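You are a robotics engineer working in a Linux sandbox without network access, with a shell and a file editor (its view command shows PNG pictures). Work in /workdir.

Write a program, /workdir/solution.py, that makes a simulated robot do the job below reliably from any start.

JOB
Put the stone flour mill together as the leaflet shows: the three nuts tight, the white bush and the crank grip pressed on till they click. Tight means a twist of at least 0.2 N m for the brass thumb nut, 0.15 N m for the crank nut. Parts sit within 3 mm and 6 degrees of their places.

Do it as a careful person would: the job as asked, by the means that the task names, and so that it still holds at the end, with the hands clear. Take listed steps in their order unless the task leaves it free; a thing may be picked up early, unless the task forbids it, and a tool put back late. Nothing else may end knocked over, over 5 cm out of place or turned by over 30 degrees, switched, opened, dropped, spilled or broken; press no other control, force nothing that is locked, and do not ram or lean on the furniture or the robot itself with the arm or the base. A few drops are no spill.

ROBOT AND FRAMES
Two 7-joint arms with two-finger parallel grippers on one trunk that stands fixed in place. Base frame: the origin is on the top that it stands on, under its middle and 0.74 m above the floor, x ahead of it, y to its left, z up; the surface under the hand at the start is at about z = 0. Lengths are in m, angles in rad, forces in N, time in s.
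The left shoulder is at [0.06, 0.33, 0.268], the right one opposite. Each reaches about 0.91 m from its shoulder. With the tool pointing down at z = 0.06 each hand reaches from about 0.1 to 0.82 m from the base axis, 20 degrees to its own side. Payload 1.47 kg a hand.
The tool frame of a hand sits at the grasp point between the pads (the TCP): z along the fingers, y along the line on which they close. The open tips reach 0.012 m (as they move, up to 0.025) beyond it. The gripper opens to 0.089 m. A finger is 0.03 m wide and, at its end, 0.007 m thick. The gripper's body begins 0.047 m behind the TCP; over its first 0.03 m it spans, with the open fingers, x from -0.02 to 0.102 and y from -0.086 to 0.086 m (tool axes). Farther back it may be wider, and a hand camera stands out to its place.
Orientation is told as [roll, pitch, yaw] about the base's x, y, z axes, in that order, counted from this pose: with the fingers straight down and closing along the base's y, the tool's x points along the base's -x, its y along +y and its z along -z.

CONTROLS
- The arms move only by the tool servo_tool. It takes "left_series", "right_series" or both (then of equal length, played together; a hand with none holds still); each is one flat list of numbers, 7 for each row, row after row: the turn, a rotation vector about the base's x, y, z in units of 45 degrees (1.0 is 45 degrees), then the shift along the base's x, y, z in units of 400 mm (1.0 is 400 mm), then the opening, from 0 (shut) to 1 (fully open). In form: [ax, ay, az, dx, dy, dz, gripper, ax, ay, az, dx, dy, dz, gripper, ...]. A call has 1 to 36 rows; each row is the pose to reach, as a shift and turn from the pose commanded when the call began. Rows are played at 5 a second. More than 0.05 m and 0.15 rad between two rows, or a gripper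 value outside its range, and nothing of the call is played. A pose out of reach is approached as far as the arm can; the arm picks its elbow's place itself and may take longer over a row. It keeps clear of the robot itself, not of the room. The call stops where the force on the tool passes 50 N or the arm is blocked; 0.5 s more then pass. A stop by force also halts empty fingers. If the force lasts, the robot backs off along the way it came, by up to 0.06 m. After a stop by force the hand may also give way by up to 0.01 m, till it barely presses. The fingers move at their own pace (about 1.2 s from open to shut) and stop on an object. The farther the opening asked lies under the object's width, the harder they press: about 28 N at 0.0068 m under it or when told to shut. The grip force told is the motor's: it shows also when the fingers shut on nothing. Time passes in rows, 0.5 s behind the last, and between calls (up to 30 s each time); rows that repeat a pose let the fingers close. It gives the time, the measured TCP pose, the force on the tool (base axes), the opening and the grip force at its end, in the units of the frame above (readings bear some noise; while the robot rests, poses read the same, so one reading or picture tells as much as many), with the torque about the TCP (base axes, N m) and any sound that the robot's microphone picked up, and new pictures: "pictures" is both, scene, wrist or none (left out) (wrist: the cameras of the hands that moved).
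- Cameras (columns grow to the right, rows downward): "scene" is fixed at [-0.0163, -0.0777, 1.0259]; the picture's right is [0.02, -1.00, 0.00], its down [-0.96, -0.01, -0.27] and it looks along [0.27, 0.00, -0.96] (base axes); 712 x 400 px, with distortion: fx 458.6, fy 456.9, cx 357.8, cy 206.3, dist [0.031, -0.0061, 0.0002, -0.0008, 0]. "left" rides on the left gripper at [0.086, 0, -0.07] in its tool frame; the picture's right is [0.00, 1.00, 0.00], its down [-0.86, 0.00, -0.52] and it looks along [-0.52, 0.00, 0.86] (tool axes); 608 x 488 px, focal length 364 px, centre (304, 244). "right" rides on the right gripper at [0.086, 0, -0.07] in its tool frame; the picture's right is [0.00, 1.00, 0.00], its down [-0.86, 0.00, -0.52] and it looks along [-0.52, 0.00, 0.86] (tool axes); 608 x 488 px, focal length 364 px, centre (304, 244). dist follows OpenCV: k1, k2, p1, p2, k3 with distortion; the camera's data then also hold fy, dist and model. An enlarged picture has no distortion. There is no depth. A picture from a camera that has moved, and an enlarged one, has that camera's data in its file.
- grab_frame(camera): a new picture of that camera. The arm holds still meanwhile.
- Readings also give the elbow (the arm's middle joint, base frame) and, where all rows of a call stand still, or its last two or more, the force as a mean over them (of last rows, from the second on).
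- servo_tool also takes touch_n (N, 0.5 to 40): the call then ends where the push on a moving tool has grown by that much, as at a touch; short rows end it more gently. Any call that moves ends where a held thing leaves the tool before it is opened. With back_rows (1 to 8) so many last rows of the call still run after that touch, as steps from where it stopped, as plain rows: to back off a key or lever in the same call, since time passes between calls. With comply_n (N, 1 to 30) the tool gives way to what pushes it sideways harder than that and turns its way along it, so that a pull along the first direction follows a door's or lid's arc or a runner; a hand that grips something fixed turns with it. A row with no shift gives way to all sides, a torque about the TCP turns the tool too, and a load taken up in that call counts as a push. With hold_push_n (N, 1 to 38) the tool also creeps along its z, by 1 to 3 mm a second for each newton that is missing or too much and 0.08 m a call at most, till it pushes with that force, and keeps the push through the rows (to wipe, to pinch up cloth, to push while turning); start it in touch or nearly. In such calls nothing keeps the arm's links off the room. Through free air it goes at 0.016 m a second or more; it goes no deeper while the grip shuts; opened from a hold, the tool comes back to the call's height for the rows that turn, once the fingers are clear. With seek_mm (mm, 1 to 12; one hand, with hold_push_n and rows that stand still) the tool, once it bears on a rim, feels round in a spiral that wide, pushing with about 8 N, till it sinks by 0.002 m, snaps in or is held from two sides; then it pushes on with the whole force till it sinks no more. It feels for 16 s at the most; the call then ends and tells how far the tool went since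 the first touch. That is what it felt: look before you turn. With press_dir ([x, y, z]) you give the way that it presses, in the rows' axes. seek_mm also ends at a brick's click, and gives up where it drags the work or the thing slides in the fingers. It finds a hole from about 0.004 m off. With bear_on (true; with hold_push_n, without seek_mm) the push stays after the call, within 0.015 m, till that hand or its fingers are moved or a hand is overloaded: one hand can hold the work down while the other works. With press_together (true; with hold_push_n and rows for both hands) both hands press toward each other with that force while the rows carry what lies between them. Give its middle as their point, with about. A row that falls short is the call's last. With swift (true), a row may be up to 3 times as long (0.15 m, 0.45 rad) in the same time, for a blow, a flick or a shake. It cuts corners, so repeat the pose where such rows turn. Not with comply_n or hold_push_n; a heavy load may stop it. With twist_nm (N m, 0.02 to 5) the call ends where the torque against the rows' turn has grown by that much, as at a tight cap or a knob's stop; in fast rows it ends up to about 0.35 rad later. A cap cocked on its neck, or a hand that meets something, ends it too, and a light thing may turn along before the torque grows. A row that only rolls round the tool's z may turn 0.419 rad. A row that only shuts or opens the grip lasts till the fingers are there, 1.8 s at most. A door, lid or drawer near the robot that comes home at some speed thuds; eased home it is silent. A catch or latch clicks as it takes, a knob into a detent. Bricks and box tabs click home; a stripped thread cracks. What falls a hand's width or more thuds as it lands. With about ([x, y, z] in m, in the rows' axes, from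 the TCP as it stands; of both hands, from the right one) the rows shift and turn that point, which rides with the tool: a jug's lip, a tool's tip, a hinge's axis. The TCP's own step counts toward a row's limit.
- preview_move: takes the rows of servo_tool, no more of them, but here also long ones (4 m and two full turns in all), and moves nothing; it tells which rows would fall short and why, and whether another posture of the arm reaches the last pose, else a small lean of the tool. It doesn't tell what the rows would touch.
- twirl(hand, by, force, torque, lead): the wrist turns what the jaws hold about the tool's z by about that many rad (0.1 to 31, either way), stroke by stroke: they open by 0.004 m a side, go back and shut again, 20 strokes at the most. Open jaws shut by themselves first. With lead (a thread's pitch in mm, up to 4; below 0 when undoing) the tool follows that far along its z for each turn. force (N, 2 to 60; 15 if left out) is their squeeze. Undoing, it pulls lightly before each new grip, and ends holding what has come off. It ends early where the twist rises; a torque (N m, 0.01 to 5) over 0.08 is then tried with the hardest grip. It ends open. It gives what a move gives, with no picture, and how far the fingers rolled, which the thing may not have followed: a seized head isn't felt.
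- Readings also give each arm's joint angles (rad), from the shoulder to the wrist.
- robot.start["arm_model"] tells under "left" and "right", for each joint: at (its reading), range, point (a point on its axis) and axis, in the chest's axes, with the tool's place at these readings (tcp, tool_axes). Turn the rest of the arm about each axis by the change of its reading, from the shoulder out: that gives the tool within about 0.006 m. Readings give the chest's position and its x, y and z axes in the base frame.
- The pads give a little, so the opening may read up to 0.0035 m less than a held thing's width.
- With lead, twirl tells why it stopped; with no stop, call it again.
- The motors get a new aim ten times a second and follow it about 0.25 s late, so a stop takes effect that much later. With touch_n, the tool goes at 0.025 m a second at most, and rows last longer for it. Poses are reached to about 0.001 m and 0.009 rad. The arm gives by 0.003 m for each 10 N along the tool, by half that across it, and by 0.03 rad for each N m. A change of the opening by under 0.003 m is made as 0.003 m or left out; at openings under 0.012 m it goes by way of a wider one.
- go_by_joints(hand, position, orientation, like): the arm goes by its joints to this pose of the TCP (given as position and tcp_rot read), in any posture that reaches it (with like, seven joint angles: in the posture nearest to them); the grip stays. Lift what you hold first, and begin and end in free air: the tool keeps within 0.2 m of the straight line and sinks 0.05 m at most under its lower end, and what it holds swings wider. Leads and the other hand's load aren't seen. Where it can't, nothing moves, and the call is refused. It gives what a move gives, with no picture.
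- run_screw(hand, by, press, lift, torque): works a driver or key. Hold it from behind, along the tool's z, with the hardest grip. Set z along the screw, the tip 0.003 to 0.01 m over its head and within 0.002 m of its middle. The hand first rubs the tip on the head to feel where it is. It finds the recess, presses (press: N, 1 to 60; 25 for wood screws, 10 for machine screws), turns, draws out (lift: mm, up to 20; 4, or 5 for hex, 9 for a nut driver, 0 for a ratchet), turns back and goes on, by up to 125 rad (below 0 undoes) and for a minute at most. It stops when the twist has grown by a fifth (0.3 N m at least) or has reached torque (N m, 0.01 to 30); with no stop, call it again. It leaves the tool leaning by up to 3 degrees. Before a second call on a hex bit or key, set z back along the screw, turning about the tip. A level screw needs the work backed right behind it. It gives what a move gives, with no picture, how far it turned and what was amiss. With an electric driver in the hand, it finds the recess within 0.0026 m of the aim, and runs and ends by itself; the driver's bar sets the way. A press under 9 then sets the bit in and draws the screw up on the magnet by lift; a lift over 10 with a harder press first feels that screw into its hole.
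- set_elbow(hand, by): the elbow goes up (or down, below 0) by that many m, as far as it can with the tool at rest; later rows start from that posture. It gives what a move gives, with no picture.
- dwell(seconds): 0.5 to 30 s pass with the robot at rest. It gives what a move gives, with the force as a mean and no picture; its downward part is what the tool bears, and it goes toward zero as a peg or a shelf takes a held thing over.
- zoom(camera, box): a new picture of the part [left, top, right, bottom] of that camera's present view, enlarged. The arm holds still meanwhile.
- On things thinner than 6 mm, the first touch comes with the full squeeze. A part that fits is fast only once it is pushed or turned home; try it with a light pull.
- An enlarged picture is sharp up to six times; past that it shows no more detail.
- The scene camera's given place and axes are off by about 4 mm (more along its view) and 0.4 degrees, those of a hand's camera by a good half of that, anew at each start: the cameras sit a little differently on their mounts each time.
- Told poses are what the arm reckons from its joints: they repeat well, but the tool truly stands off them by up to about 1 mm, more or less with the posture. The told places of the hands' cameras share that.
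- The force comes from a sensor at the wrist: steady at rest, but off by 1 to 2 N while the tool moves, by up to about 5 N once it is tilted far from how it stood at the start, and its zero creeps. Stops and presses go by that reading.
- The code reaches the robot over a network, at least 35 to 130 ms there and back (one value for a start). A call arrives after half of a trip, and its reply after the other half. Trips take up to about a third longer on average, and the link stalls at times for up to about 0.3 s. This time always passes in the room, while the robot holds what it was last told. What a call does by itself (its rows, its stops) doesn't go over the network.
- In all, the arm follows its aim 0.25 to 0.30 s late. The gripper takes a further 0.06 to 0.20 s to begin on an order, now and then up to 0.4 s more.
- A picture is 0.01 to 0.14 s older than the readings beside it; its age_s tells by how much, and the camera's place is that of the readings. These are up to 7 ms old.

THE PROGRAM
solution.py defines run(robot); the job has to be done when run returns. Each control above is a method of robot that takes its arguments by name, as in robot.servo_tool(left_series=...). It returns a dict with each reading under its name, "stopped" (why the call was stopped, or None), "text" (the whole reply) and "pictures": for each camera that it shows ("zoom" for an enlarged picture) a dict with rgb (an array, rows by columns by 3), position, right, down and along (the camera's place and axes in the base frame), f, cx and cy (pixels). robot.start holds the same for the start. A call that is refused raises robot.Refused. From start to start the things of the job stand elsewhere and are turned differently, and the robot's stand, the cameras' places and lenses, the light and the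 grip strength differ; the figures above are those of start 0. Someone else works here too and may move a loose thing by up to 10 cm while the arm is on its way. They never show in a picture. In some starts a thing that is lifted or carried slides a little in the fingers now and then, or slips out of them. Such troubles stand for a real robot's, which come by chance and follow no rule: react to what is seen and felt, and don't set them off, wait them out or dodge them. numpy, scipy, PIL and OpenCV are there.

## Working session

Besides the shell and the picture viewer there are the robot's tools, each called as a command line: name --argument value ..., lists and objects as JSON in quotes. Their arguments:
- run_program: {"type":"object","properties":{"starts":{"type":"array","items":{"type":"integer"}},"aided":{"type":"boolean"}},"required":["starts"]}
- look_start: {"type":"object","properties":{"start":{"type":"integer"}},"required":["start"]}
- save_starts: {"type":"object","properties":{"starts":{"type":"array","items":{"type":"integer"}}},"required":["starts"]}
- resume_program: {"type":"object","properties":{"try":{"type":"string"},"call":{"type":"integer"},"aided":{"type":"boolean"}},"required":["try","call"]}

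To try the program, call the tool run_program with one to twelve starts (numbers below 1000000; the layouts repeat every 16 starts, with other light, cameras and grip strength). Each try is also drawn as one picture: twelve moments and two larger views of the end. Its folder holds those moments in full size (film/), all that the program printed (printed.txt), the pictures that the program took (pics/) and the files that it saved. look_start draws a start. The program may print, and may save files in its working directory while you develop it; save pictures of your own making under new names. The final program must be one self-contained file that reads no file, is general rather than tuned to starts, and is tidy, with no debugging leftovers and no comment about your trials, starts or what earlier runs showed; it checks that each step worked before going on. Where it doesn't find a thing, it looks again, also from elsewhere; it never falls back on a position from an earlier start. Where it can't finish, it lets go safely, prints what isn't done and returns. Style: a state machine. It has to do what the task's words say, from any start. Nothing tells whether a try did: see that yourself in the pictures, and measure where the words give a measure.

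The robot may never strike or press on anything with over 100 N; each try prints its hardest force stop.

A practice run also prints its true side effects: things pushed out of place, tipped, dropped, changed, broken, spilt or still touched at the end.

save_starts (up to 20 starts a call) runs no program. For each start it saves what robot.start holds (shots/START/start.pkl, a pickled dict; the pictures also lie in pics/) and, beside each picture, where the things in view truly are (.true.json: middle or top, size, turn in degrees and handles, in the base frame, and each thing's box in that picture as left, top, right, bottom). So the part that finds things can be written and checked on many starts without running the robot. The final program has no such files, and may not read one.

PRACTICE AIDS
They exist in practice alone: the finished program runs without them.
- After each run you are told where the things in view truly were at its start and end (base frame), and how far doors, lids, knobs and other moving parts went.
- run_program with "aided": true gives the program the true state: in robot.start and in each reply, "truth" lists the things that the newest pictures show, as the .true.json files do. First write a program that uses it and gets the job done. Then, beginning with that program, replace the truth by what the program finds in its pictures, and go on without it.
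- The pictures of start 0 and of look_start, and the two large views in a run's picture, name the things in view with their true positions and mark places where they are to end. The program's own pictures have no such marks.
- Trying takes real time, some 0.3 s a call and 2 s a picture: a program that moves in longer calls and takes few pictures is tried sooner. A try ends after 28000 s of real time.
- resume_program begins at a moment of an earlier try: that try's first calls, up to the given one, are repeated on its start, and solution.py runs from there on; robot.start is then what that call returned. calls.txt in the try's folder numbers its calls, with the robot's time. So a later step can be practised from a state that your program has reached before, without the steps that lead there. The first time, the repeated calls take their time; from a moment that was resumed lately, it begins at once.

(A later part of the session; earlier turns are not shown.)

```bash
cd /workdir/work; sed -n 420,520p src/h_job.py; cat src/g_plan.py
```

```text
            self.take_over(arm)
        tool = self.come_over(arm, nut, tool)
        self.descend(arm, Pose(tool.p, arm.aim.R), hold.opening)
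        self.run_down(arm, nut)
        tight = any(arm.twirl(2, step.twist + 0.1) for _ in range(4))
        nut.pose = nut.pose.raised(step.at[2] - nut.pose.p[2])
        self.let_go(arm, nut, hold.opening)
        if holder:
            holder.back_off()
        self.sight_twice(arm, nut)
        if not tight or nut.pose.p[2] > step.at[2] + step.proud / 2:
            raise Trouble("it did not come down tight")
        nut.fast = True
        print(f"{nut.kind.name}: tight")
        return State.CHOOSE

    def press(self):
        bush, astride = self.room.done(self.step), Hold(18, 0)
        _, arm, tool = self.planner.over(bush.pose((0, 0, BUSH.height)), astride, self.room.mill)
        self.take_over(arm)
        tool = Pose(self.come_over(arm, bush, tool).p, arm.aim.R)
        self.descend(arm, tool.raised(5 * MM), astride.width)
        arm.move(tool.raised(-4 * MM), MM, touch_n=2)
        bush.fast = arm.lean(30)
        arm.back_off()
        if not bush.fast:
            raise Trouble("it did not click")
        bush.pose = bush.pose.raised(self.step.at[2] - bush.pose.p[2])
        print("bush: clicked home")
        return State.CHOOSE

    def squeeze(self):
        grip = self.room.done(self.step)
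        width = grip.top - self.room.fitted(CRANK).pose.p[2]
        arm, _ = self.clamp_crank(width, False)
        grip.fast = arm.clicked
        arm.back_off()
        if not grip.fast:
            raise Trouble("it did not click")
        print("crank grip: clicked home")
        return State.CHOOSE

    def finish(self):
        room = self.room
        nut, crank, hold = room.fitted(CRANK_NUT), room.fitted(CRANK), CRANK_NUT.holds[0]
        _, arm, tool = self.planner.over(nut.pose(hold.spot), hold, [nut, crank, room.fitted(GRIP)])
        self.take_over(arm)
        tool = self.come_over(arm, nut, tool)
        self.sight(arm, crank, 6 * MM)
        turn = wrap(crank.pose.yaw - room.base.pose.yaw)
        if abs(turn) < math.radians(1.5):
            self.finished = True
            return State.LEAVE
        arm.wind_to(-turn / 2)
        self.descend(arm, Pose(tool.p, arm.aim.R), hold.opening)
        arm.set_opening(0.0)
        start, past = arm.tool.yaw, math.copysign(0.1, turn) if abs(turn) > 0.2 else 0.0
        angles = [*np.linspace(0, turn + past, 3 + int(abs(turn) / 0.1)), turn]
        arm.play([arm.aim.spun(-angle) for angle in angles], twist_nm=0.1)
        for thing in (crank, room.fitted(GRIP)):
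            thing.pose = thing.pose.spun(wrap(arm.tool.yaw - start), nut.pose.p)
        self.let_go(arm, nut, hold.opening)
        self.setbacks[None] += 3
        return State.CHOOSE

    def recover(self):
        reply = self.robot.dwell(seconds=0.5)
        for arm in self.arms:
            arm.note(reply)
            arm.arrived(arm.aim)
        for arm in sorted(self.arms, key=lambda arm: arm.tool.R[2, 2]):
            if arm.load and arm.width > self.errand.hold.width - 3 * MM:
                pick = Errand(arm.load, arm, self.errand.hold, arm.in_hand.inverse, self.errand.rest, 1.0, 0.0)
                self.errand = self.planner.put_away([pick], self.planner.spaces((arm.load,)))
                if not self.errand:
                    raise Trouble("there is no free spot")
                return State.SET_DOWN
            if arm.load:
                self.sought, arm.load, self.room.upset = arm.load, None, True
            if arm.retreat:
                arm.back_off()
        return State.SEARCH if self.sought and not self.worn_out else State.CHOOSE

    def leave(self):
        for arm in self.arms:
            self.park(arm)
        for step in LEAFLET:
            thing = self.room.done(step)
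            if not thing:
                print(f"not done: the {step.kind.name} is not fitted")
            elif step.fasten and not thing.fast:
                print(f"not done: the {step.kind.name} is not made fast")
        return None


# ---------------------------------------------------------------- planning

DRAWER_RUN = 0.086
STAND_OFF = 0.06
PITCHES = (0, 0.2, -0.2, 0.4, -0.4)


@dataclass
class Errand:
    """One trip with one part. The grasp is the tool's pose in the part's frame; the rest is how the part
    will lie when it is put on the table."""
    thing: Thing
    arm: Arm
    hold: Hold
    grasp: Pose
    rest: Pose
    ease: float
    merit: float
    goal: Pose = None
    step: Step = None

    def to(self, goal, ease, step=None):
        wind = [self.arm.posture(pose @ self.grasp)[0][6] for pose in (self.thing.pose, goal)] if ease > 0 else (0, 0)
        return Errand(self.thing, self.arm, self.hold, self.grasp, self.rest, min(self.ease, ease),
                      self.merit + 0.3 * ease - 0.02 * abs(wind[1] - wind[0]), goal, step)

    @property
    def rank(self):
        return self.ease > 0, self.ease + self.merit

    @property
    def upright(self):
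        return self.rest.lean < 0.1

    def laden(self):
        return np.vstack([hand_points(self.hold.opening), self.grasp.inverse(part_points(self.thing.kind))])


def best(errands):
    return max(errands, key=lambda errand: errand.rank, default=None)


def feasible(errand):
    return errand is not None and errand.ease > 0


def grasp_pose(spot, hold, heading, pitch=0.0):
    """The tool with its tips at a spot; when it is pitched, with their lower corner there."""
    corner = np.sign(pitch) * np.array([10 * MM, 0.0, -0.5 * MM])
    return hand_pose(spot, heading, pitch) @ Pose(corner - (0.0, 0.0, tip_length(hold.width)))


def resting(kind, R):
    """A part in this attitude on the table, with its middle over the origin."""
    return Pose((*-(R @ kind.middle)[:2], -(part_points(kind) @ R[2]).min()), R)


def grasps(thing, any_way):
    """The ways to take a part: the hold, the grasp, its pitch, and how the part will then be put down."""
    kind, axis, hold = thing.kind, thing.pose.R[:, 2], thing.kind.holds[0]
    upright = resting(kind, np.eye(3))
    if axis[2] > 0.9:
        for hold in kind.holds if any_way else [hold]:
            for heading, pitch in itertools.product(hold.headings, PITCHES if any_way else (0,)):
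                yield hold, grasp_pose(hold.spot, hold, heading, pitch), pitch, upright
    elif any_way and axis[2] > -0.7:
        x, y, z = thing.pose((*hold.spot[:2], max(hold.spot[2], 0.65 * kind.height)))
        heading = math.atan2(axis[1], axis[0])
        spot, lying = (x, y, max(z - 10 * MM, MM)), resting(kind, thing.pose.R)
        for turn, pitch in ((0, 0.9), (0, 1.05), (math.pi, -0.6)):
            yield hold, thing.pose.inverse @ grasp_pose(spot, hold, heading + turn, pitch), 0.0, upright
        for turn, pitch in itertools.product((0, math.pi), PITCHES):
            yield hold, thing.pose.inverse @ grasp_pose(spot, hold, heading + turn, pitch), pitch, lying
    elif any_way:
        x, y, z = thing.pose((*hold.spot[:2], kind.height))
        for heading in hold.headings:
            tool = grasp_pose((x, y, z + MM), hold, thing.pose.yaw + heading, 0.9)
            on_side = turned(-math.pi / 2 * tool.R[:, 1]) @ thing.pose.R
            yield hold, thing.pose.inverse @ tool, 0.0, resting(kind, on_side)


def spins(pose, period):
    return [pose.spun(angle) for angle in np.arange(0, TURN - 0.01, period or TURN / 24)]


def drawn_out(pose, by):
    return pose.shifted(-by * pose.R[:, 1])


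class Planner:
    """Chooses hands, grasps and places so that every move is within reach and clear."""

    def __init__(self, room):
        self.room = room
        self.site = None
        self.busy = None

    def spaces(self, without):
        return {arm: Space(self.room, arm, without) for arm in self.room.arms}

    def picks(self, thing, spaces, any_way):
        picks = []
        for hold, grasp, pitch, rest in grasps(thing, any_way):
            tool, points = thing.pose @ grasp, hand_points(hold.opening)
            if any_way and clearance(tool(points[points[:, 2] < -0.035]), thing.columns) < 2 * MM:
                continue
            for arm, space in spaces.items():
                ease = space.ease(tool, points)
                merit = 0.3 * ease - abs(pitch) - 0.2 * thing.kind.holds.index(hold) + 0.15 * (arm is self.busy)
                picks.append(Errand(thing, arm, hold, grasp, rest, ease, merit))
        return sorted(picks, key=lambda pick: pick.rank, reverse=True)

    @staticmethod
    def placing(space, pick, goal, step):
        """The ease of putting a part at its goal."""
        if step is None:
            return space.ease(goal @ pick.grasp, pick.laden)
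        points = hand_points(pick.hold.opening)
        if step.kind is DRAWER:
            return min(space.ease(drawn_out(goal, 8 * MM) @ pick.grasp, points),
                       space.ease(drawn_out(goal, DRAWER_RUN + 0.012) @ pick.grasp, pick.laden))
        return space.ease(goal.raised(0.01) @ pick.grasp, points, max(step.entry - step.at[2], 0.03) + 0.01)

    def direct(self, thing, goals, step, without=()):
        """The best single trip of a part to one of the goals."""
        spaces, known, errands = self.spaces((thing, *without)), {}, []
        picks = [pick for pick in self.picks(thing, spaces, step is None) if pick.ease > 0]
        for arm in self.room.arms:
            for pick, goal in itertools.product([pick for pick in picks if pick.arm is arm][:12], goals):
                tool = goal @ pick.grasp
                key = (arm, *np.round([*tool.p, *tool.R[:, 0]], 3))
                if key not in known:
                    known[key] = self.placing(spaces[arm], pick, goal, step)
                errands.append(pick.to(goal, known[key], step))
        return best(errands)

    def blocker(self, errand):
        """The loose part that is most in the way of an errand."""
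        points = [(errand.thing.pose @ errand.grasp)(hand_points(errand.hold.opening))]
        if errand.goal:
            runs = (0.0, DRAWER_RUN + 0.012) if errand.step and errand.step.kind is DRAWER else (0.0,)
            points += [(drawn_out(errand.goal, run) @ errand.grasp)(errand.laden) for run in runs]
        return min((thing for thing in self.room.loose if thing is not errand.thing),
                   key=lambda thing: min(clearance(some, thing.columns, 0.2) for some in points))

    def free_spots(self, thing):
        """Spots with room for a part and the fingers, off the base's site and the drawer's way; nearest first."""
        site, floor = self.site or self.room.base.pose, self.room.floor
        front = 0.05 if self.room.done(LEAFLET[1]) else 0.15
        columns = [*self.room.fixed, *map(foot_of, self.room.arms),
                   column(*site((0, -front / 2, 0))[:2], 1, half=(0.085, 0.055 + front / 2), yaw=site.yaw),
                   *(piece for other in self.room.things if other is not thing for piece in other.columns)]
        spare = gaps(floor, columns)[0].min(axis=1) - apart(thing.kind.low, thing.kind.high) / 2.5
        cost = sum(np.linalg.norm(floor - place * (1, 1, 0), axis=1) for place in (thing.middle, site.p))
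        spots = []
        for i in np.argsort(cost - 4 * np.minimum(spare, 0.04)):
            if spare[i] > 0.016 and all(apart(floor[i], spot) > 0.035 for spot in spots):
                spots.append(floor[i])
        return spots

    def put_away(self, picks, spaces, suits=lambda errand: True):
        """A trip to the nearest free spot that suits, with one of these grasps."""
        thing, narrow = picks[0].thing, []
        for spot in self.free_spots(thing)[:80]:
            errands = []
            for pick, turn in itertools.product(picks, np.arange(12) * TURN / 12):
                goal = flat(*spot, turn) @ pick.rest
                errands.append(pick.to(goal, self.placing(spaces[pick.arm], pick, goal, None)))
            errands.sort(key=lambda errand: errand.rank, reverse=True)
            for errand in filter(feasible, errands[:12 if Thing(thing.kind, picks[0].rest).period else 1]):
                if errand.ease < min(0.5, picks[-1].ease):
                    narrow.append(errand)
                elif suits(errand):
                    return errand
        return next(filter(suits, sorted(narrow, key=lambda errand: -errand.ease)[:20]), None)

    def aside(self, thing, suits=lambda errand: True, waiting=()):
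        """Moves a part to a free spot, upright if that can be done; if it is hemmed in, its neighbour goes first."""
        spaces = self.spaces((thing,))
        picks = [pick for pick in self.picks(thing, spaces, True) if pick.ease > 0]
        for upright in (True, False):
            few = [pick for arm in spaces
                   for pick in [pick for pick in picks if pick.arm is arm and pick.upright == upright][:2]]
            errand = few and self.put_away(sorted(few, key=lambda pick: -pick.ease), spaces, suits)
            if errand:
                return errand
        pick = best(self.picks(thing, self.spaces((thing, *self.room.loose)), True))
        if not picks and feasible(pick) and thing not in waiting:
            return self.aside(self.blocker(pick), waiting=(*waiting, thing))
        return None

    def toward(self, thing, goals, step):
        """The next trip that gets a part nearer to one of the goals."""
        errand = self.direct(thing, goals, step)
        if feasible(errand):
            return errand
        errand = self.direct(thing, goals, step, self.room.loose)
        if feasible(errand):
            return self.aside(self.blocker(errand))

        def suits(trip):
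            moved = Thing(thing.kind, trip.goal)
            if trip.upright:
                then = self.direct(moved, goals, step, (thing, *self.room.loose))
            else:
                then = best(pick for pick in self.picks(moved, self.spaces((thing,)), True) if pick.upright)
            return feasible(then) and then.ease > (0.2 if trip.upright else 0.5)

        return self.aside(thing, suits)

    def errand_for(self, step):
        room = self.room
        if not room.done(LEAFLET[0]) and not self.workable(room.base.pose, 0.1):
            if self.site is None or not self.workable(self.site, 0.1):
                self.site = self.better_site()
            return self.site and self.toward(room.base, [self.site], None)
        self.site = None
        goals = spins(room.seat(step), step.period)
        if step.kind is CRANK:
            eases = [self.clamp(goal, CRANK.height, room.fitted(SHAFT))[0] for goal in goals]
            goals = [goal for goal, ease in zip(goals, eases) if ease >= min(0.8, max(eases))]
        things = sorted((thing for thing in room.loose if thing.kind is step.kind),
                        key=lambda thing: apart(thing.pose.p, goals[0].p))
        return next(filter(None, (self.toward(thing, goals, step) for thing in things)), None)

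    def over(self, spot, hold, without, arms=None, other_tool=None):
        """The ease, arm and pose with which a hand best works at a spot from above, free to turn."""
        choices = []
        for arm in arms or self.room.arms:
            space = Space(self.room, arm, without, other_tool)
            tool = arm.wound(grasp_pose(spot, hold, 0.0), 0.0)
            choices.append((space.ease(tool, swept_points(hold.opening)), arm, tool))
        return max(choices, key=lambda choice: choice[0] * (1.1 if choice[1] is self.busy else 1.0))

    def clamp(self, crank, width, *without, nut=True):
        """The ease, arm and pose with which a level hand best closes over the crank's end and leaves room
        for the other hand at the nut; and that hand's pose."""
        centre, points, choices = crank((*np.multiply(PIN, MM), width / 2)), hand_points(width + 0.018), []
        for arm in self.room.arms:
            space = Space(self.room, arm, without)
            for slant, side in itertools.product(np.radians(range(-90, 91, 15)), (UP, -UP)):
                way = -about_z(crank.yaw + slant)[:, 0]
                tool = Pose(centre, np.column_stack([cross(side, way), side, way])).advanced(0.011 - tip_length(width))
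                ease = min(space.ease(tool, points, 0.0), space.ease(tool.advanced(-STAND_OFF), points))
                choices.append((ease - 0.05 * abs(slant), arm, tool, None))
        choices.sort(key=lambda choice: -choice[0])
        if nut:
            hold, few = CRANK_NUT.holds[0], choices[:4]
            spot = np.append(crank.p[:2], LEAFLET[-2].at[2]) + hold.spot
            partners = [self.over(spot, hold, without, [self.room.other(arm)], tool) for _, arm, tool, _ in few]
            choices = [(min(choice[0], ease), *choice[1:3], tool) for choice, (ease, _, tool) in zip(few, partners)]
        return max(choices, key=lambda choice: choice[0])

    def workable(self, site, least):
        """Whether the steps that need the most room have this much ease, with the base at a site
        and loose parts gone."""
        trial = Room(self.room.arms)
        trial.clutter, trial.things = self.room.fixed, [Thing(BASE, site)]
        planner = Planner(trial)
        spaces = planner.spaces(())

        def eases(step):
            thing, hold = Thing(step.kind, trial.seat(step, BASE)), step.kind.holds[0]
            if step.kind is NUT:
                return [planner.over(thing.pose(hold.spot), hold, ())[0]]
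            if step.kind is CRANK:
                return (planner.clamp(goal, CRANK.height)[0] for goal in spins(thing.pose, SIXTH))
            return (self.placing(space, Errand(thing, arm, hold, grasp, Pose(), 1, 0), thing.pose, step)
                    for arm, space in spaces.items() for _, grasp, _, _ in grasps(thing, False))

        return all(any(ease > least for ease in eases(step))
                   for step in LEAFLET if step.kind in (DRAWER, BRIDGE, NUT, CRANK))

    def better_site(self):
        """A workable site for the base, as near as may be to where it stands, with few parts in the way."""
        room, sites, outline = self.room, [], part_points(BASE)[::3] * (1, 1, 0)
        shifts = [0 * UP] + [about_z(i * TURN / 12)[0] * far for far in (0.02, 0.04, 0.09, 0.15, 0.22) for i in range(12)]
        for shift, turn in itertools.product(shifts, (0, -0.2, 0.2, -0.42, 0.42, -0.9, 0.9, -1.6, 1.6, math.pi)):
            site, far = room.base.pose.shifted(shift).spun(turn), np.linalg.norm(shift)
            if site.p[0] > 0.15 and clearance(site(outline), room.fixed) > 0.02:
                in_way = sum(clearance(site(outline), thing.columns) < 0.008 for thing in room.loose)
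                sites.append((0.7 * in_way + 10 * far + abs(turn) + 3 * (far > 0.05 or abs(turn) > 0.5), site))
        sites.sort(key=lambda pair: pair[0])
        return next((site for _, site in sites if self.workable(site, 0.6)), None)
```

```bash
cd /workdir/work; cat src/d_arm.py src/e_room.py
```

```text
# ---------------------------------------------------------------- the arms

OPEN = 0.0888
DOWN = np.diag([-1.0, 1.0, -1.0])
MOUNT = Pose((0.0855, 0.0, -0.0695), turned((0.0, -0.5436, 0.0)) @ about_z(math.pi / 2))
SIDES = ("left", "right")
UPPER_ARM, FOREARM, ELBOW_SET, WRIST, WRIST_OFFSET = 0.2977, 0.3512, 0.2225, 0.247, 0.076
LINK_RADIUS = 0.055


class Trouble(Exception):
    """A step did not go as it should; the state machine decides what comes next."""


def hand_pose(p, yaw, pitch=0.0):
    """A tool pose with the fingers down, pitched about the line on which they close."""
    return Pose(p, about_z(yaw) @ turned((0.0, pitch, 0.0)) @ DOWN)


def tip_length(opening):
    """How far the finger tips reach beyond the TCP."""
    return math.sqrt(0.055 ** 2 - (0.035465 - (OPEN - opening) / 2) ** 2) - 0.030


def line(start, goal, step=0.04, turn=0.13):
    """Rows from one pose straight to another."""
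    swing = turn_of(goal.R @ start.R.T)
    count = max(1, math.ceil(np.linalg.norm(goal.p - start.p) / step), math.ceil(np.linalg.norm(swing) / turn))
    return [Pose(start.p + (goal.p - start.p) * share, turned(swing * share) @ start.R)
            for share in np.arange(1, count + 1) / count]


def path(start, legs):
    """Rows along several legs, each a goal with the length of its rows."""
    rows = []
    for goal, step in legs:
        rows += line(rows[-1] if rows else start, goal, step)
    return rows


def fingers(opening):
    """The two fingers as solids in the tool's frame."""
    half, tip = opening / 2 / MM, tip_length(opening) / MM
    return [Box(-15, 15, side * half, side * (half + thick), tip - high, tip - low)
            for side in (-1, 1) for thick, low, high in ((7.3, 0, 11), (14, 11, 58))]


def hand_body(opening):
    """The rest of the gripper, its camera and the wrist as solids in the tool's frame."""
    half, tip = opening / 2 / MM, tip_length(opening) / MM
    knuckle = min(86, half + 50)
    return [Box(-19, 19, -half - 25, half + 25, -70, tip - 58), Box(-27, 27, -50, 50, -100, -47),
            Box(-19, 19, -knuckle, knuckle, -100, -min(35 + 0.6 * half, 58)), Box(-38, 38, -50, 50, -160, -100),
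            Box(27, 103, -17, 17, -100, -62), Box(-56, -35, -25, 25, -118, -78), Box(-46, 46, -46, 46, -300, -160)]


def finger_lines(opening):
    """The straight edges of the fingers that their own camera sees."""
    half, tip = opening / 2 / MM, tip_length(opening) / MM - 1.25
    lines = []
    for s in (-1, 1):
        lines += [[(-10, s * half, tip), (10, s * half, tip)],
                  [(-14, s * half, tip - 5), (-14, s * half, tip - 32)],
                  [(15, s * (half + 6.95), tip - 5), (15, s * (half + 6.95), tip - 16)]]
    return [Wire(points, closed=False) for points in lines]


def camera_mount(pictures):
    """How a camera sits on its hand, from where its pictures show the open fingers."""
    freedom = Freedom((8 * MM,) * 3, (5 * MM,) * 3 + (0.003,) * 3)
    mounts = [fit_model(finger_lines(OPEN), Pose(), [View(picture, MOUNT)], freedom, pivot=MOUNT.p).pose.inverse
              for picture in pictures]
    shift = np.median([mount.p for mount in mounts], axis=0)
    return min(mounts, key=lambda mount: np.linalg.norm(mount.p - shift)) @ MOUNT


class Arm:
    """One arm: its latest readings, the pose it was last told, what it holds, and its camera."""

    def __init__(self, robot, side):
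        self.robot, self.side = robot, side
        self.sign = 1 if side == "left" else -1
        self.model = {name: np.array(value, float) for name, value in robot.start["arm_model"][side].items()}
        self.chest = np.array(robot.start["chest position"], float)
        self.shoulder = self.chest + self.model["point"][0]
        self.parking = hand_pose((0.28, self.sign * 0.73, 0.34), self.sign * 1.07 + math.pi)
        self.mount, self.lens, self.grey = MOUNT, robot.start["pictures"][side], None
        self.opening = OPEN
        self.load = self.in_hand = self.retreat = None
        self.note(robot.start)
        self.aim = self.tool

    def note(self, reply):
        def reading(name):
            return np.array(reply[f"{self.side}_{name}"], float)

        self.tool = Pose(reading("position"), Rotation.from_euler("xyz", reading("tcp_rot")).as_matrix() @ DOWN)
        self.force, self.joints = reading("wrist_force"), reading("joint angles")
        self.width = float(reading("gripper_width"))
        self.reply = reply
        if self.load:
            self.load.pose = self.tool @ self.in_hand

    @property
    def spine(self):
        """Points along the arm from its foot to its wrist."""
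        return np.vstack([np.linspace(self.shoulder * (1, 1, 0), self.shoulder, 9), self.frames(self.joints)[1]])

    @property
    def clicked(self):
        return any(sound in str(self.reply.get("heard")) for sound in ("snap", "click"))

    # -- posture

    def posture(self, pose):
        """The joint angles that reach a pose with the elbow straight up, and the spare reach."""
        hub, z = pose((0.0, 0.0, -WRIST)) - self.shoulder, pose.R[:, 2]
        forearm = unit(hub * (1, 1, 0))
        for _ in range(6):
            offset = unit(forearm - (forearm @ z) * z)
            x, y, up = hub - WRIST_OFFSET * offset
            bearing, out = math.atan2(y, x), math.hypot(x, y)
            span = math.hypot(out, up)
            bend = (UPPER_ARM ** 2 + span ** 2 - FOREARM ** 2) / (2 * UPPER_ARM * span)
            upper = math.atan2(up, out) + math.acos(min(max(bend, -1), 1))
            fore = math.atan2(up - UPPER_ARM * math.sin(upper), out - UPPER_ARM * math.cos(upper)) - ELBOW_SET
            forearm = np.array([math.cos(fore) * math.cos(bearing), math.cos(fore) * math.sin(bearing), math.sin(fore)])
        across = np.array([-math.sin(bearing), math.cos(bearing), 0.0])
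        roll = angle_about(forearm, across, cross(forearm, z))
        wind = angle_about(z, offset, pose.R[:, 0])
        joints = np.array([-self.sign * bearing, 1.392 - upper, 0.0, 0.1815 + upper - fore, -self.sign * roll,
                           math.acos(min(max(forearm @ z, -1), 1)), -self.sign * wind])
        return joints, UPPER_ARM + FOREARM - 5 * MM - span

    def frames(self, joints):
        """The tool's pose at these joint angles, and points along the arm from the shoulder to the wrist."""
        pose, points = Pose(self.chest), []
        for point, R in zip(self.model["point"], turned(self.model["axis"] * (joints - self.model["at"])[:, None])):
            points.append(pose(point))
            pose = pose @ Pose(point - R @ point, R)
        links = np.vstack([np.linspace(points[a], points[b], 6)[1:] for a, b in ((1, 3), (3, 4))])
        return pose @ Pose(self.model["tcp"], self.model["tool_axes"].T), links

    def swing(self, start, goal):
        """What the arm passes through when its joints turn evenly from one posture to another."""
        count = 3 + int(np.abs(goal - start) @ (20, 15, 10, 15, 8, 8, 3))
        return [self.frames(joints) for joints in np.linspace(start, goal, count)]

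    def wound(self, pose, angle):
        """A pose with the fingers down, turned till the last joint stands at this angle."""
        return pose.spun(self.sign * (angle - self.posture(pose)[0][6]))

    def within_reach(self, pose):
        inward = unit((self.shoulder - pose.p) * (1, 1, 0))
        for _ in range(60):
            if self.posture(pose)[1] >= 0.008:
                break
            pose = pose.shifted(0.004 * inward)
        return pose

    # -- motion

    def series(self, rows):
        values, turn = [], np.zeros(3)
        for pose in rows:
            short = turn_of(pose.R @ self.aim.R.T)
            turn = short if np.linalg.norm(short - turn) < math.pi else short - TURN * unit(short)
            values += [*turn / (math.pi / 4), *(pose.p - self.aim.p) / 0.4, min(max(self.opening / OPEN, 0.0), 1.0)]
        return [float(value) for value in values]

    def servo(self, rows, **options):
        self.note(self.robot.servo_tool(**{f"{self.side}_series": self.series(rows)}, pictures="none", **options))

    def arrived(self, goal):
        """Tells whether the tool got to where it was sent, and keeps track of the pose it was told."""
        off, twist, load = self.tool.p - goal.p, turn_of(self.tool.R @ goal.R.T), np.linalg.norm(self.force)
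        there = np.linalg.norm(off) < (4 + 0.4 * load) * MM and np.linalg.norm(twist) < 0.04
        there, trust = there and not self.reply["stopped"], 0.15 * (load < 4)
        self.aim = Pose(goal.p + trust * off, turned(trust * twist) @ goal.R) if there else self.tool
        return there

    def play(self, rows, **options):
        """Plays rows and tells whether all of them were reached."""
        while rows:
            now, rows = rows[:36], rows[36:]
            self.servo(now, **options)
            if not self.arrived(now[-1]):
                return False
        return True

    def move(self, goal, step=0.04, **options):
        return self.play(line(self.aim, goal, step), **options)

    def roll(self, angle, step=0.4, **options):
        """Turns the tool clockwise about its own axis, once the jaws are at their opening."""
        angles = np.linspace(0, angle, 1 + math.ceil(abs(angle) / step))
        return self.play([self.aim @ flat(0, 0, yaw=part) for part in angles], **options)

    def wind_to(self, angle):
        """Rolls till the last joint stands at this angle, counted clockwise."""
        return self.roll(angle + self.sign * self.joints[6])

    def set_opening(self, opening):
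        self.opening = opening
        self.play([self.aim])

    def swing_to(self, goal, joints):
        """Goes by the joints to a pose and posture, or else along the same way in rows."""
        orientation = Rotation.from_matrix(goal.R @ DOWN).as_euler("xyz")
        try:
            self.note(self.robot.go_by_joints(hand=self.side, position=goal.p.tolist(),
                                              orientation=orientation.tolist(), like=joints.tolist()))
        except self.robot.Refused:
            stops = [tool for tool, _ in self.swing(self.joints, joints)[1:-1]] + [goal]
            return self.play(path(self.aim, [(stop, 0.04) for stop in stops]))
        return self.arrived(goal)

    def twirl(self, by, torque):
        """Screws on what lies between the jaws, and tells whether the torque was reached."""
        self.note(self.robot.twirl(hand=self.side, by=by, torque=torque, lead=THREAD / MM))
        self.aim, self.opening = self.tool, self.width
        return "torque" in str(self.reply["stopped"])

    def back_off(self):
        """Opens the jaws a little and goes back to the free pose that the tool came from."""
        goal, self.retreat, self.opening = self.retreat, None, min(self.width + 0.016, OPEN)
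        self.play([self.aim] + line(self.aim, Pose(goal.p, self.aim.R), 0.012))

    def lean(self, force):
        """Presses straight down, making up for the arm's give, and tells whether something clicked."""
        outward, start = unit((self.aim.p - self.shoulder) * (1, 1, 0)), self.aim
        clicked = False
        for _ in range(16):
            more = min(force + 2 - self.force[2], 4)
            goal = self.aim.shifted(MM * (0.12 * self.force * (1, 1, 0) - more * (0.45 * UP + 0.2 * outward)))
            self.servo([goal])
            self.aim, clicked = goal, self.clicked
            if clicked or self.reply["stopped"] or self.force[2] > force or start.p[2] - self.tool.p[2] > 6 * MM:
                break
        if self.reply["stopped"]:
            self.aim = self.tool
        self.move(start, 4 * MM)
        return clicked

    # -- the camera

    def view_of(self, picture, tool=None):
        tool = tool or self.tool
        return View(picture, tool @ self.mount, [(fingers(self.width), tool)])

    def shots(self, pictures):
        """Shots from wide pictures, each with the tool's pose and the robot's links.
        The first ones also tell how the camera sits and how it shows the table."""
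        if self.grey is None:
            self.mount = camera_mount([picture for picture, _, _ in pictures])
            self.grey = table_grey([self.view_of(picture) for picture, _, _ in pictures])
        return [Shot(self.view_of(picture, tool), self.grey, links) for picture, tool, links in pictures]

    def picture(self):
        return self.robot.grab_frame(camera=self.side)["pictures"][self.side]

    def close_view(self, points, margin=4 * MM):
        """An enlarged picture that takes in the given points."""
        whole = self.view_of(self.lens)
        size = whole.size.astype(float)
        pixels = np.clip(whole.project(points), 0, size)
        span = np.ptp(pixels, axis=0) + 2 * margin / abs(whole.grain(np.mean(points, axis=0)))
        half = size / 2 * np.clip((span / size).max(), 1 / 6, 1.0)
        middle = np.clip((pixels.min(0) + pixels.max(0)) / 2, half, size - half)
        box = [int(round(value)) for value in (*(middle - half), *(middle + half))]
        return self.view_of(self.robot.zoom(camera=self.side, box=box)["pictures"]["zoom"])


# ---------------------------------------------------------------- the room

def skin(box, gap):
    """Points on the faces of a box."""
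    axes = [np.linspace(a, b, math.ceil((b - a) / gap) + 1) for a, b in zip(box.low, box.high)]
    points = np.array(np.meshgrid(*axes)).reshape(3, -1).T
    return points[(np.isclose(points, box.low) | np.isclose(points, box.high)).any(axis=1)]


@functools.lru_cache(maxsize=None)
def hand_skin(millimetres):
    opening = millimetres * MM
    return np.vstack([skin(box, 8 * MM) for box in fingers(opening)]
                     + [skin(box, max(12 * MM, -0.2 * box.high[2])) for box in hand_body(opening)])


def hand_points(opening):
    """Points all over the fingers, the gripper, its camera and the wrist."""
    return hand_skin(round(min(max(opening, 0.0), OPEN) / MM))


def swept_points(opening):
    """The same for a hand that turns all the way round."""
    points = hand_points(opening)
    return np.vstack([points[i % 7::7] @ about_z(i * TURN / 16) for i in range(16)])


@functools.lru_cache(maxsize=None)
def solid_points(solid):
    if isinstance(solid, Lathe):
        return np.vstack([solid.at + level(arc(r, count=17), z) for r, z in solid.profile])
    return np.vstack([along(level(solid.loops[0], z), 6 * MM)[0] for z in (solid.low[2], solid.high[2])])


@functools.lru_cache(maxsize=None)
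def part_points(kind):
    return np.vstack([solid_points(solid) for solid in kind.solids if not isinstance(solid, Wire)])


def column(x, y, top, radius=0.0, half=None, yaw=0.0):
    """An upright obstacle: a round one, or an oblong one of these half sizes."""
    return (x, y, math.cos(yaw), math.sin(yaw), *(half or (0.0, 0.0)), radius, top)


def columns_of(solids, pose):
    for solid in solids:
        middle, half = pose((solid.low + solid.high) / 2), (solid.high - solid.low) / 2
        top = middle[2] + np.abs(pose.R[2]) @ half
        if isinstance(solid, Lathe) and abs(pose.R[2, 2]) > 0.95:
            yield column(*middle[:2], top, half[0])
        elif not isinstance(solid, Wire):
            level_axis = np.abs(pose.R[2]).argmin()
            yaw = math.atan2(pose.R[1, level_axis], pose.R[0, level_axis])
            yield column(*middle[:2], top, half=tuple((np.abs(about_z(-yaw) @ pose.R) @ half)[:2]), yaw=yaw)


def gaps(points, columns):
    """For each point and column, how far the point is beside it and how far above it."""
    x, y, c, s, a, b, radius, top = np.asarray(columns, np.float32).T
    points = np.asarray(points, np.float32)
    dx, dy = points[:, :1] - x, points[:, 1:2] - y
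    u, v = np.abs(c * dx + s * dy) - a, np.abs(c * dy - s * dx) - b
    beside = np.hypot(np.maximum(u, 0), np.maximum(v, 0)) + np.minimum(np.maximum(u, v), 0) - radius
    return beside, points[:, 2:] - top


def clearance(points, columns, enough=0.04):
    """How near the points come to any column; below zero they are within one."""
    low, high = points.min(axis=0), points.max(axis=0)
    beside, above = gaps([(*(low + high)[:2] / 2, low[2])], columns)
    near = (beside[0] < apart(low, high) / 2 + enough) & (above[0] < enough)
    if not near.any():
        return enough
    columns = np.asarray(columns)[near]
    beside, above = gaps(points[points[:, 2] < columns[:, 7].max() + enough], columns)
    gap = np.hypot(np.maximum(beside, 0), np.maximum(above, 0)) + np.minimum(np.maximum(beside, above), 0)
    return min(float(gap.min()), enough)


TRUNK = [column(0, 0, 0.05, 0.058), column(-0.022, 0, 0.118, half=(0.1, 0.03)), column(-0.03, 0, 1.0, 0.045)]


def foot_of(arm):
    return column(*arm.shoulder[:2], 0.34, 0.066)


@dataclass(eq=False)
class Thing:
    """A part on the table, in a hand or, with its step, on the mill."""
    kind: Kind
    pose: Pose
    step: Step = None
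    fast: bool = False

    @property
    def middle(self):
        return self.pose(self.kind.middle)

    @property
    def corners(self):
        return self.pose(self.kind.corners)

    @property
    def top(self):
        return self.corners[:, 2].max()

    @property
    def period(self):
        """The turn about the vertical after which it looks the same; none if it always does."""
        return self.kind.period if abs(self.pose.R[2, 2]) > 0.9 else TURN

    @property
    def columns(self):
        return list(columns_of(self.kind.solids, self.pose))


class Room:
    """What is known to stand within the arms' reach, the spots seen to be table, the poses that an arm failed
    to get to, the parts that were not where they were thought to be, and whether one may have fallen."""

    def __init__(self, arms):
        self.arms = arms
        self.things, self.clutter, self.holder, self.denied, self.doubts = [], [], [], [], []
        self.floor = np.zeros((0, 3))
        self.upset = False

    def other(self, arm):
        return self.arms[1 - self.arms.index(arm)]

    @property
    def mill(self):
        return [thing for thing in self.things if thing.step or thing.kind is BASE]

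    @property
    def loose(self):
        return [thing for thing in self.things if not thing.step and thing.kind is not BASE]

    @property
    def base(self):
        return self.fitted(BASE)

    def fitted(self, kind):
        return next(thing for thing in self.mill if thing.kind is kind)

    @property
    def fixed(self):
        """What is not to be moved, as columns."""
        return [*TRUNK, *self.clutter, *self.holder]

    @property
    def missing(self):
        kit = collections.Counter([BASE] + [step.kind for step in LEAFLET])
        return list((kit - collections.Counter(thing.kind for thing in self.things)).elements())

    def add(self, things, shots):
        for thing in things:
            if thing.kind is BASE:
                thing.pose = lettered_way(thing, shots)
            elif thing.kind is HOLDER:
                self.holder, thing = thing.columns[:1], Thing(SHAFT, thing.pose.raised(5 * MM))
            self.things.append(thing)

    def done(self, step):
        return next((thing for thing in self.things if thing.step is step), None)

    def seat(self, step, mate=None):
        """Where a step's part comes to rest, going by the part it ends on or by another mate."""
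        frame = self.fitted(mate or step.onto).pose
        return flat(*frame(step.at * (1, 1, 0))[:2], step.at[2] + step.proud, frame.yaw)

    def move_mill(self, pose):
        change = pose @ self.base.pose.inverse
        for thing in self.mill:
            thing.pose = change @ thing.pose

    def bodies(self, around):
        """The parts that may hide some of this one."""
        return [(thing.kind.solids, thing.pose) for thing in self.things
                if thing is not around and apart(thing.middle, around.middle) < 0.2]


class Space:
    """What one arm has to keep clear of, with the other arm parked or at a given pose."""

    def __init__(self, room, arm, without=(), other_tool=None):
        self.room, self.arm, other = room, arm, room.other(arm)
        tool, links = other.frames(other.posture(other_tool or other.parking)[0])
        columns = [*room.fixed, foot_of(other), *columns_of(fingers(0.05) + hand_body(0.05), tool),
                   *(column(x, y, z + LINK_RADIUS, LINK_RADIUS) for x, y, z in links),
                   *(piece for thing in room.things if thing not in without for piece in thing.columns)]
        self.for_links, self.for_hand = np.array(columns), np.array(columns + [foot_of(arm)])

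    def gap(self, tool, links, points):
        return min(clearance(tool(points), self.for_hand), clearance(links, self.for_links, 0.1) - LINK_RADIUS)

    def comfort(self, tool):
        """How far the arm is from its limits at a pose: above zero it gets there, from one on with room to spare."""
        joints, reach = self.arm.posture(tool)
        wrist = tool((0.0, 0.0, -WRIST))
        if any(arm is self.arm and apart(pose.p, tool.p) < 0.02 and pose.angle_to(tool) < 0.3
               for arm, pose in self.room.denied):
            return -1.0
        return min((2.75 - max(abs(joints[4]), abs(joints[6]))) / 0.6, (3.15 - joints[3]) / 0.1, (reach - 0.008) / 0.04,
                   (joints[5] - 0.05 - 0.3 * min(abs(joints[4]), 1)) / 0.15,
                   *((apart(wrist, arm.shoulder) - 0.185) / 0.04 for arm in self.room.arms))

    def ease(self, tool, points, rise=0.06):
        """Like comfort, for a hand that comes down to a pose and has to pass what stands there."""
        comfort = min(self.comfort(tool), self.comfort(tool.raised(rise)))
        if comfort < 0:
            return comfort
        links = self.arm.frames(self.arm.posture(tool)[0])[1]
        over_table = tool(points[points[:, 2] < -0.03])[:, 2].min()
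        room = (min(self.gap(tool, links, points), over_table) - 3 * MM) / 0.012
        return min(comfort, room, 1.0) + 0.04 * (min(comfort, 3) + min(room, 3)) * (room > 0)

    def passage(self, start, goal, points, margin):
        """The stops (pose and joints) within a clear swing between two postures, close enough to follow it;
        None if it isn't clear. The margin is a function of the tool's place."""
        frames = self.arm.swing(start, goal)
        if any(self.gap(tool, links, points) < margin(tool.p) or tool(points)[:, 2].min() < 0.02 for tool, links in frames):
            return None
        places = np.array([tool.p for tool, _ in frames])
        bulge = np.linalg.norm(places - np.linspace(places[0], places[-1], len(places)), axis=1).max()
        sag = min(places[0, 2], places[-1, 2]) - places[:, 2].min()
        legs = math.ceil(math.sqrt(max(bulge / 0.16, sag / 0.035, 1.0)))
        return [(self.arm.frames(joints)[0], joints) for joints in np.linspace(start, goal, legs + 1)[1:-1]]

    def ways(self, goal):
        """The stops of ways to above a goal: straight across and ever higher, and then with a detour."""
        arm = self.arm

        def ends(height):
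            return [arm.within_reach(pose.raised(max(0.0, height - pose.p[2]))) for pose in (arm.aim, goal)]

        yield from map(ends, np.arange(0.06, 0.42, 0.02))
        for height in (0.3, 0.38, 0.2):
            (first, last), detours = ends(height), []
            for out, bearing, end in itertools.product((0.33, 0.45), np.arange(-1.6, 1.7, 0.4), (first, last)):
                stop = hand_pose(arm.shoulder * (1, 1, 0) + about_z(bearing) @ (out, 0, height), 0.0)
                detours.append(arm.wound(stop, arm.posture(end)[0][6]))
            detours.sort(key=lambda stop: apart(stop.p, first.p) + apart(stop.p, last.p))
            yield from ([first, stop, last] for stop in detours if self.comfort(stop) > 0)

    def route(self, goal, points):
        """The pose to rise to and the stops to swing through, on a way with room to spare or else a narrow one."""
        arm = self.arm
        here, plain = min(self.gap(*arm.frames(arm.joints), points), 0.005), arm.posture(arm.tool)[0]
        for margin in (lambda place: 0.018, lambda place: min(0.005, here - 2 * MM + 0.1 * apart(place, arm.tool.p))):
            for stops in self.ways(goal):
                postures, swings = [arm.posture(stop)[0] for stop in stops], []
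                postures[0] = arm.joints + wrap(postures[0] - plain)
                for start, end, stop in zip(postures, postures[1:], stops[1:]):
                    between = self.passage(start, end, points, margin)
                    if between is None:
                        break
                    swings += [*between, (stop, end)]
                else:
                    return stops[0], swings
        return None
```

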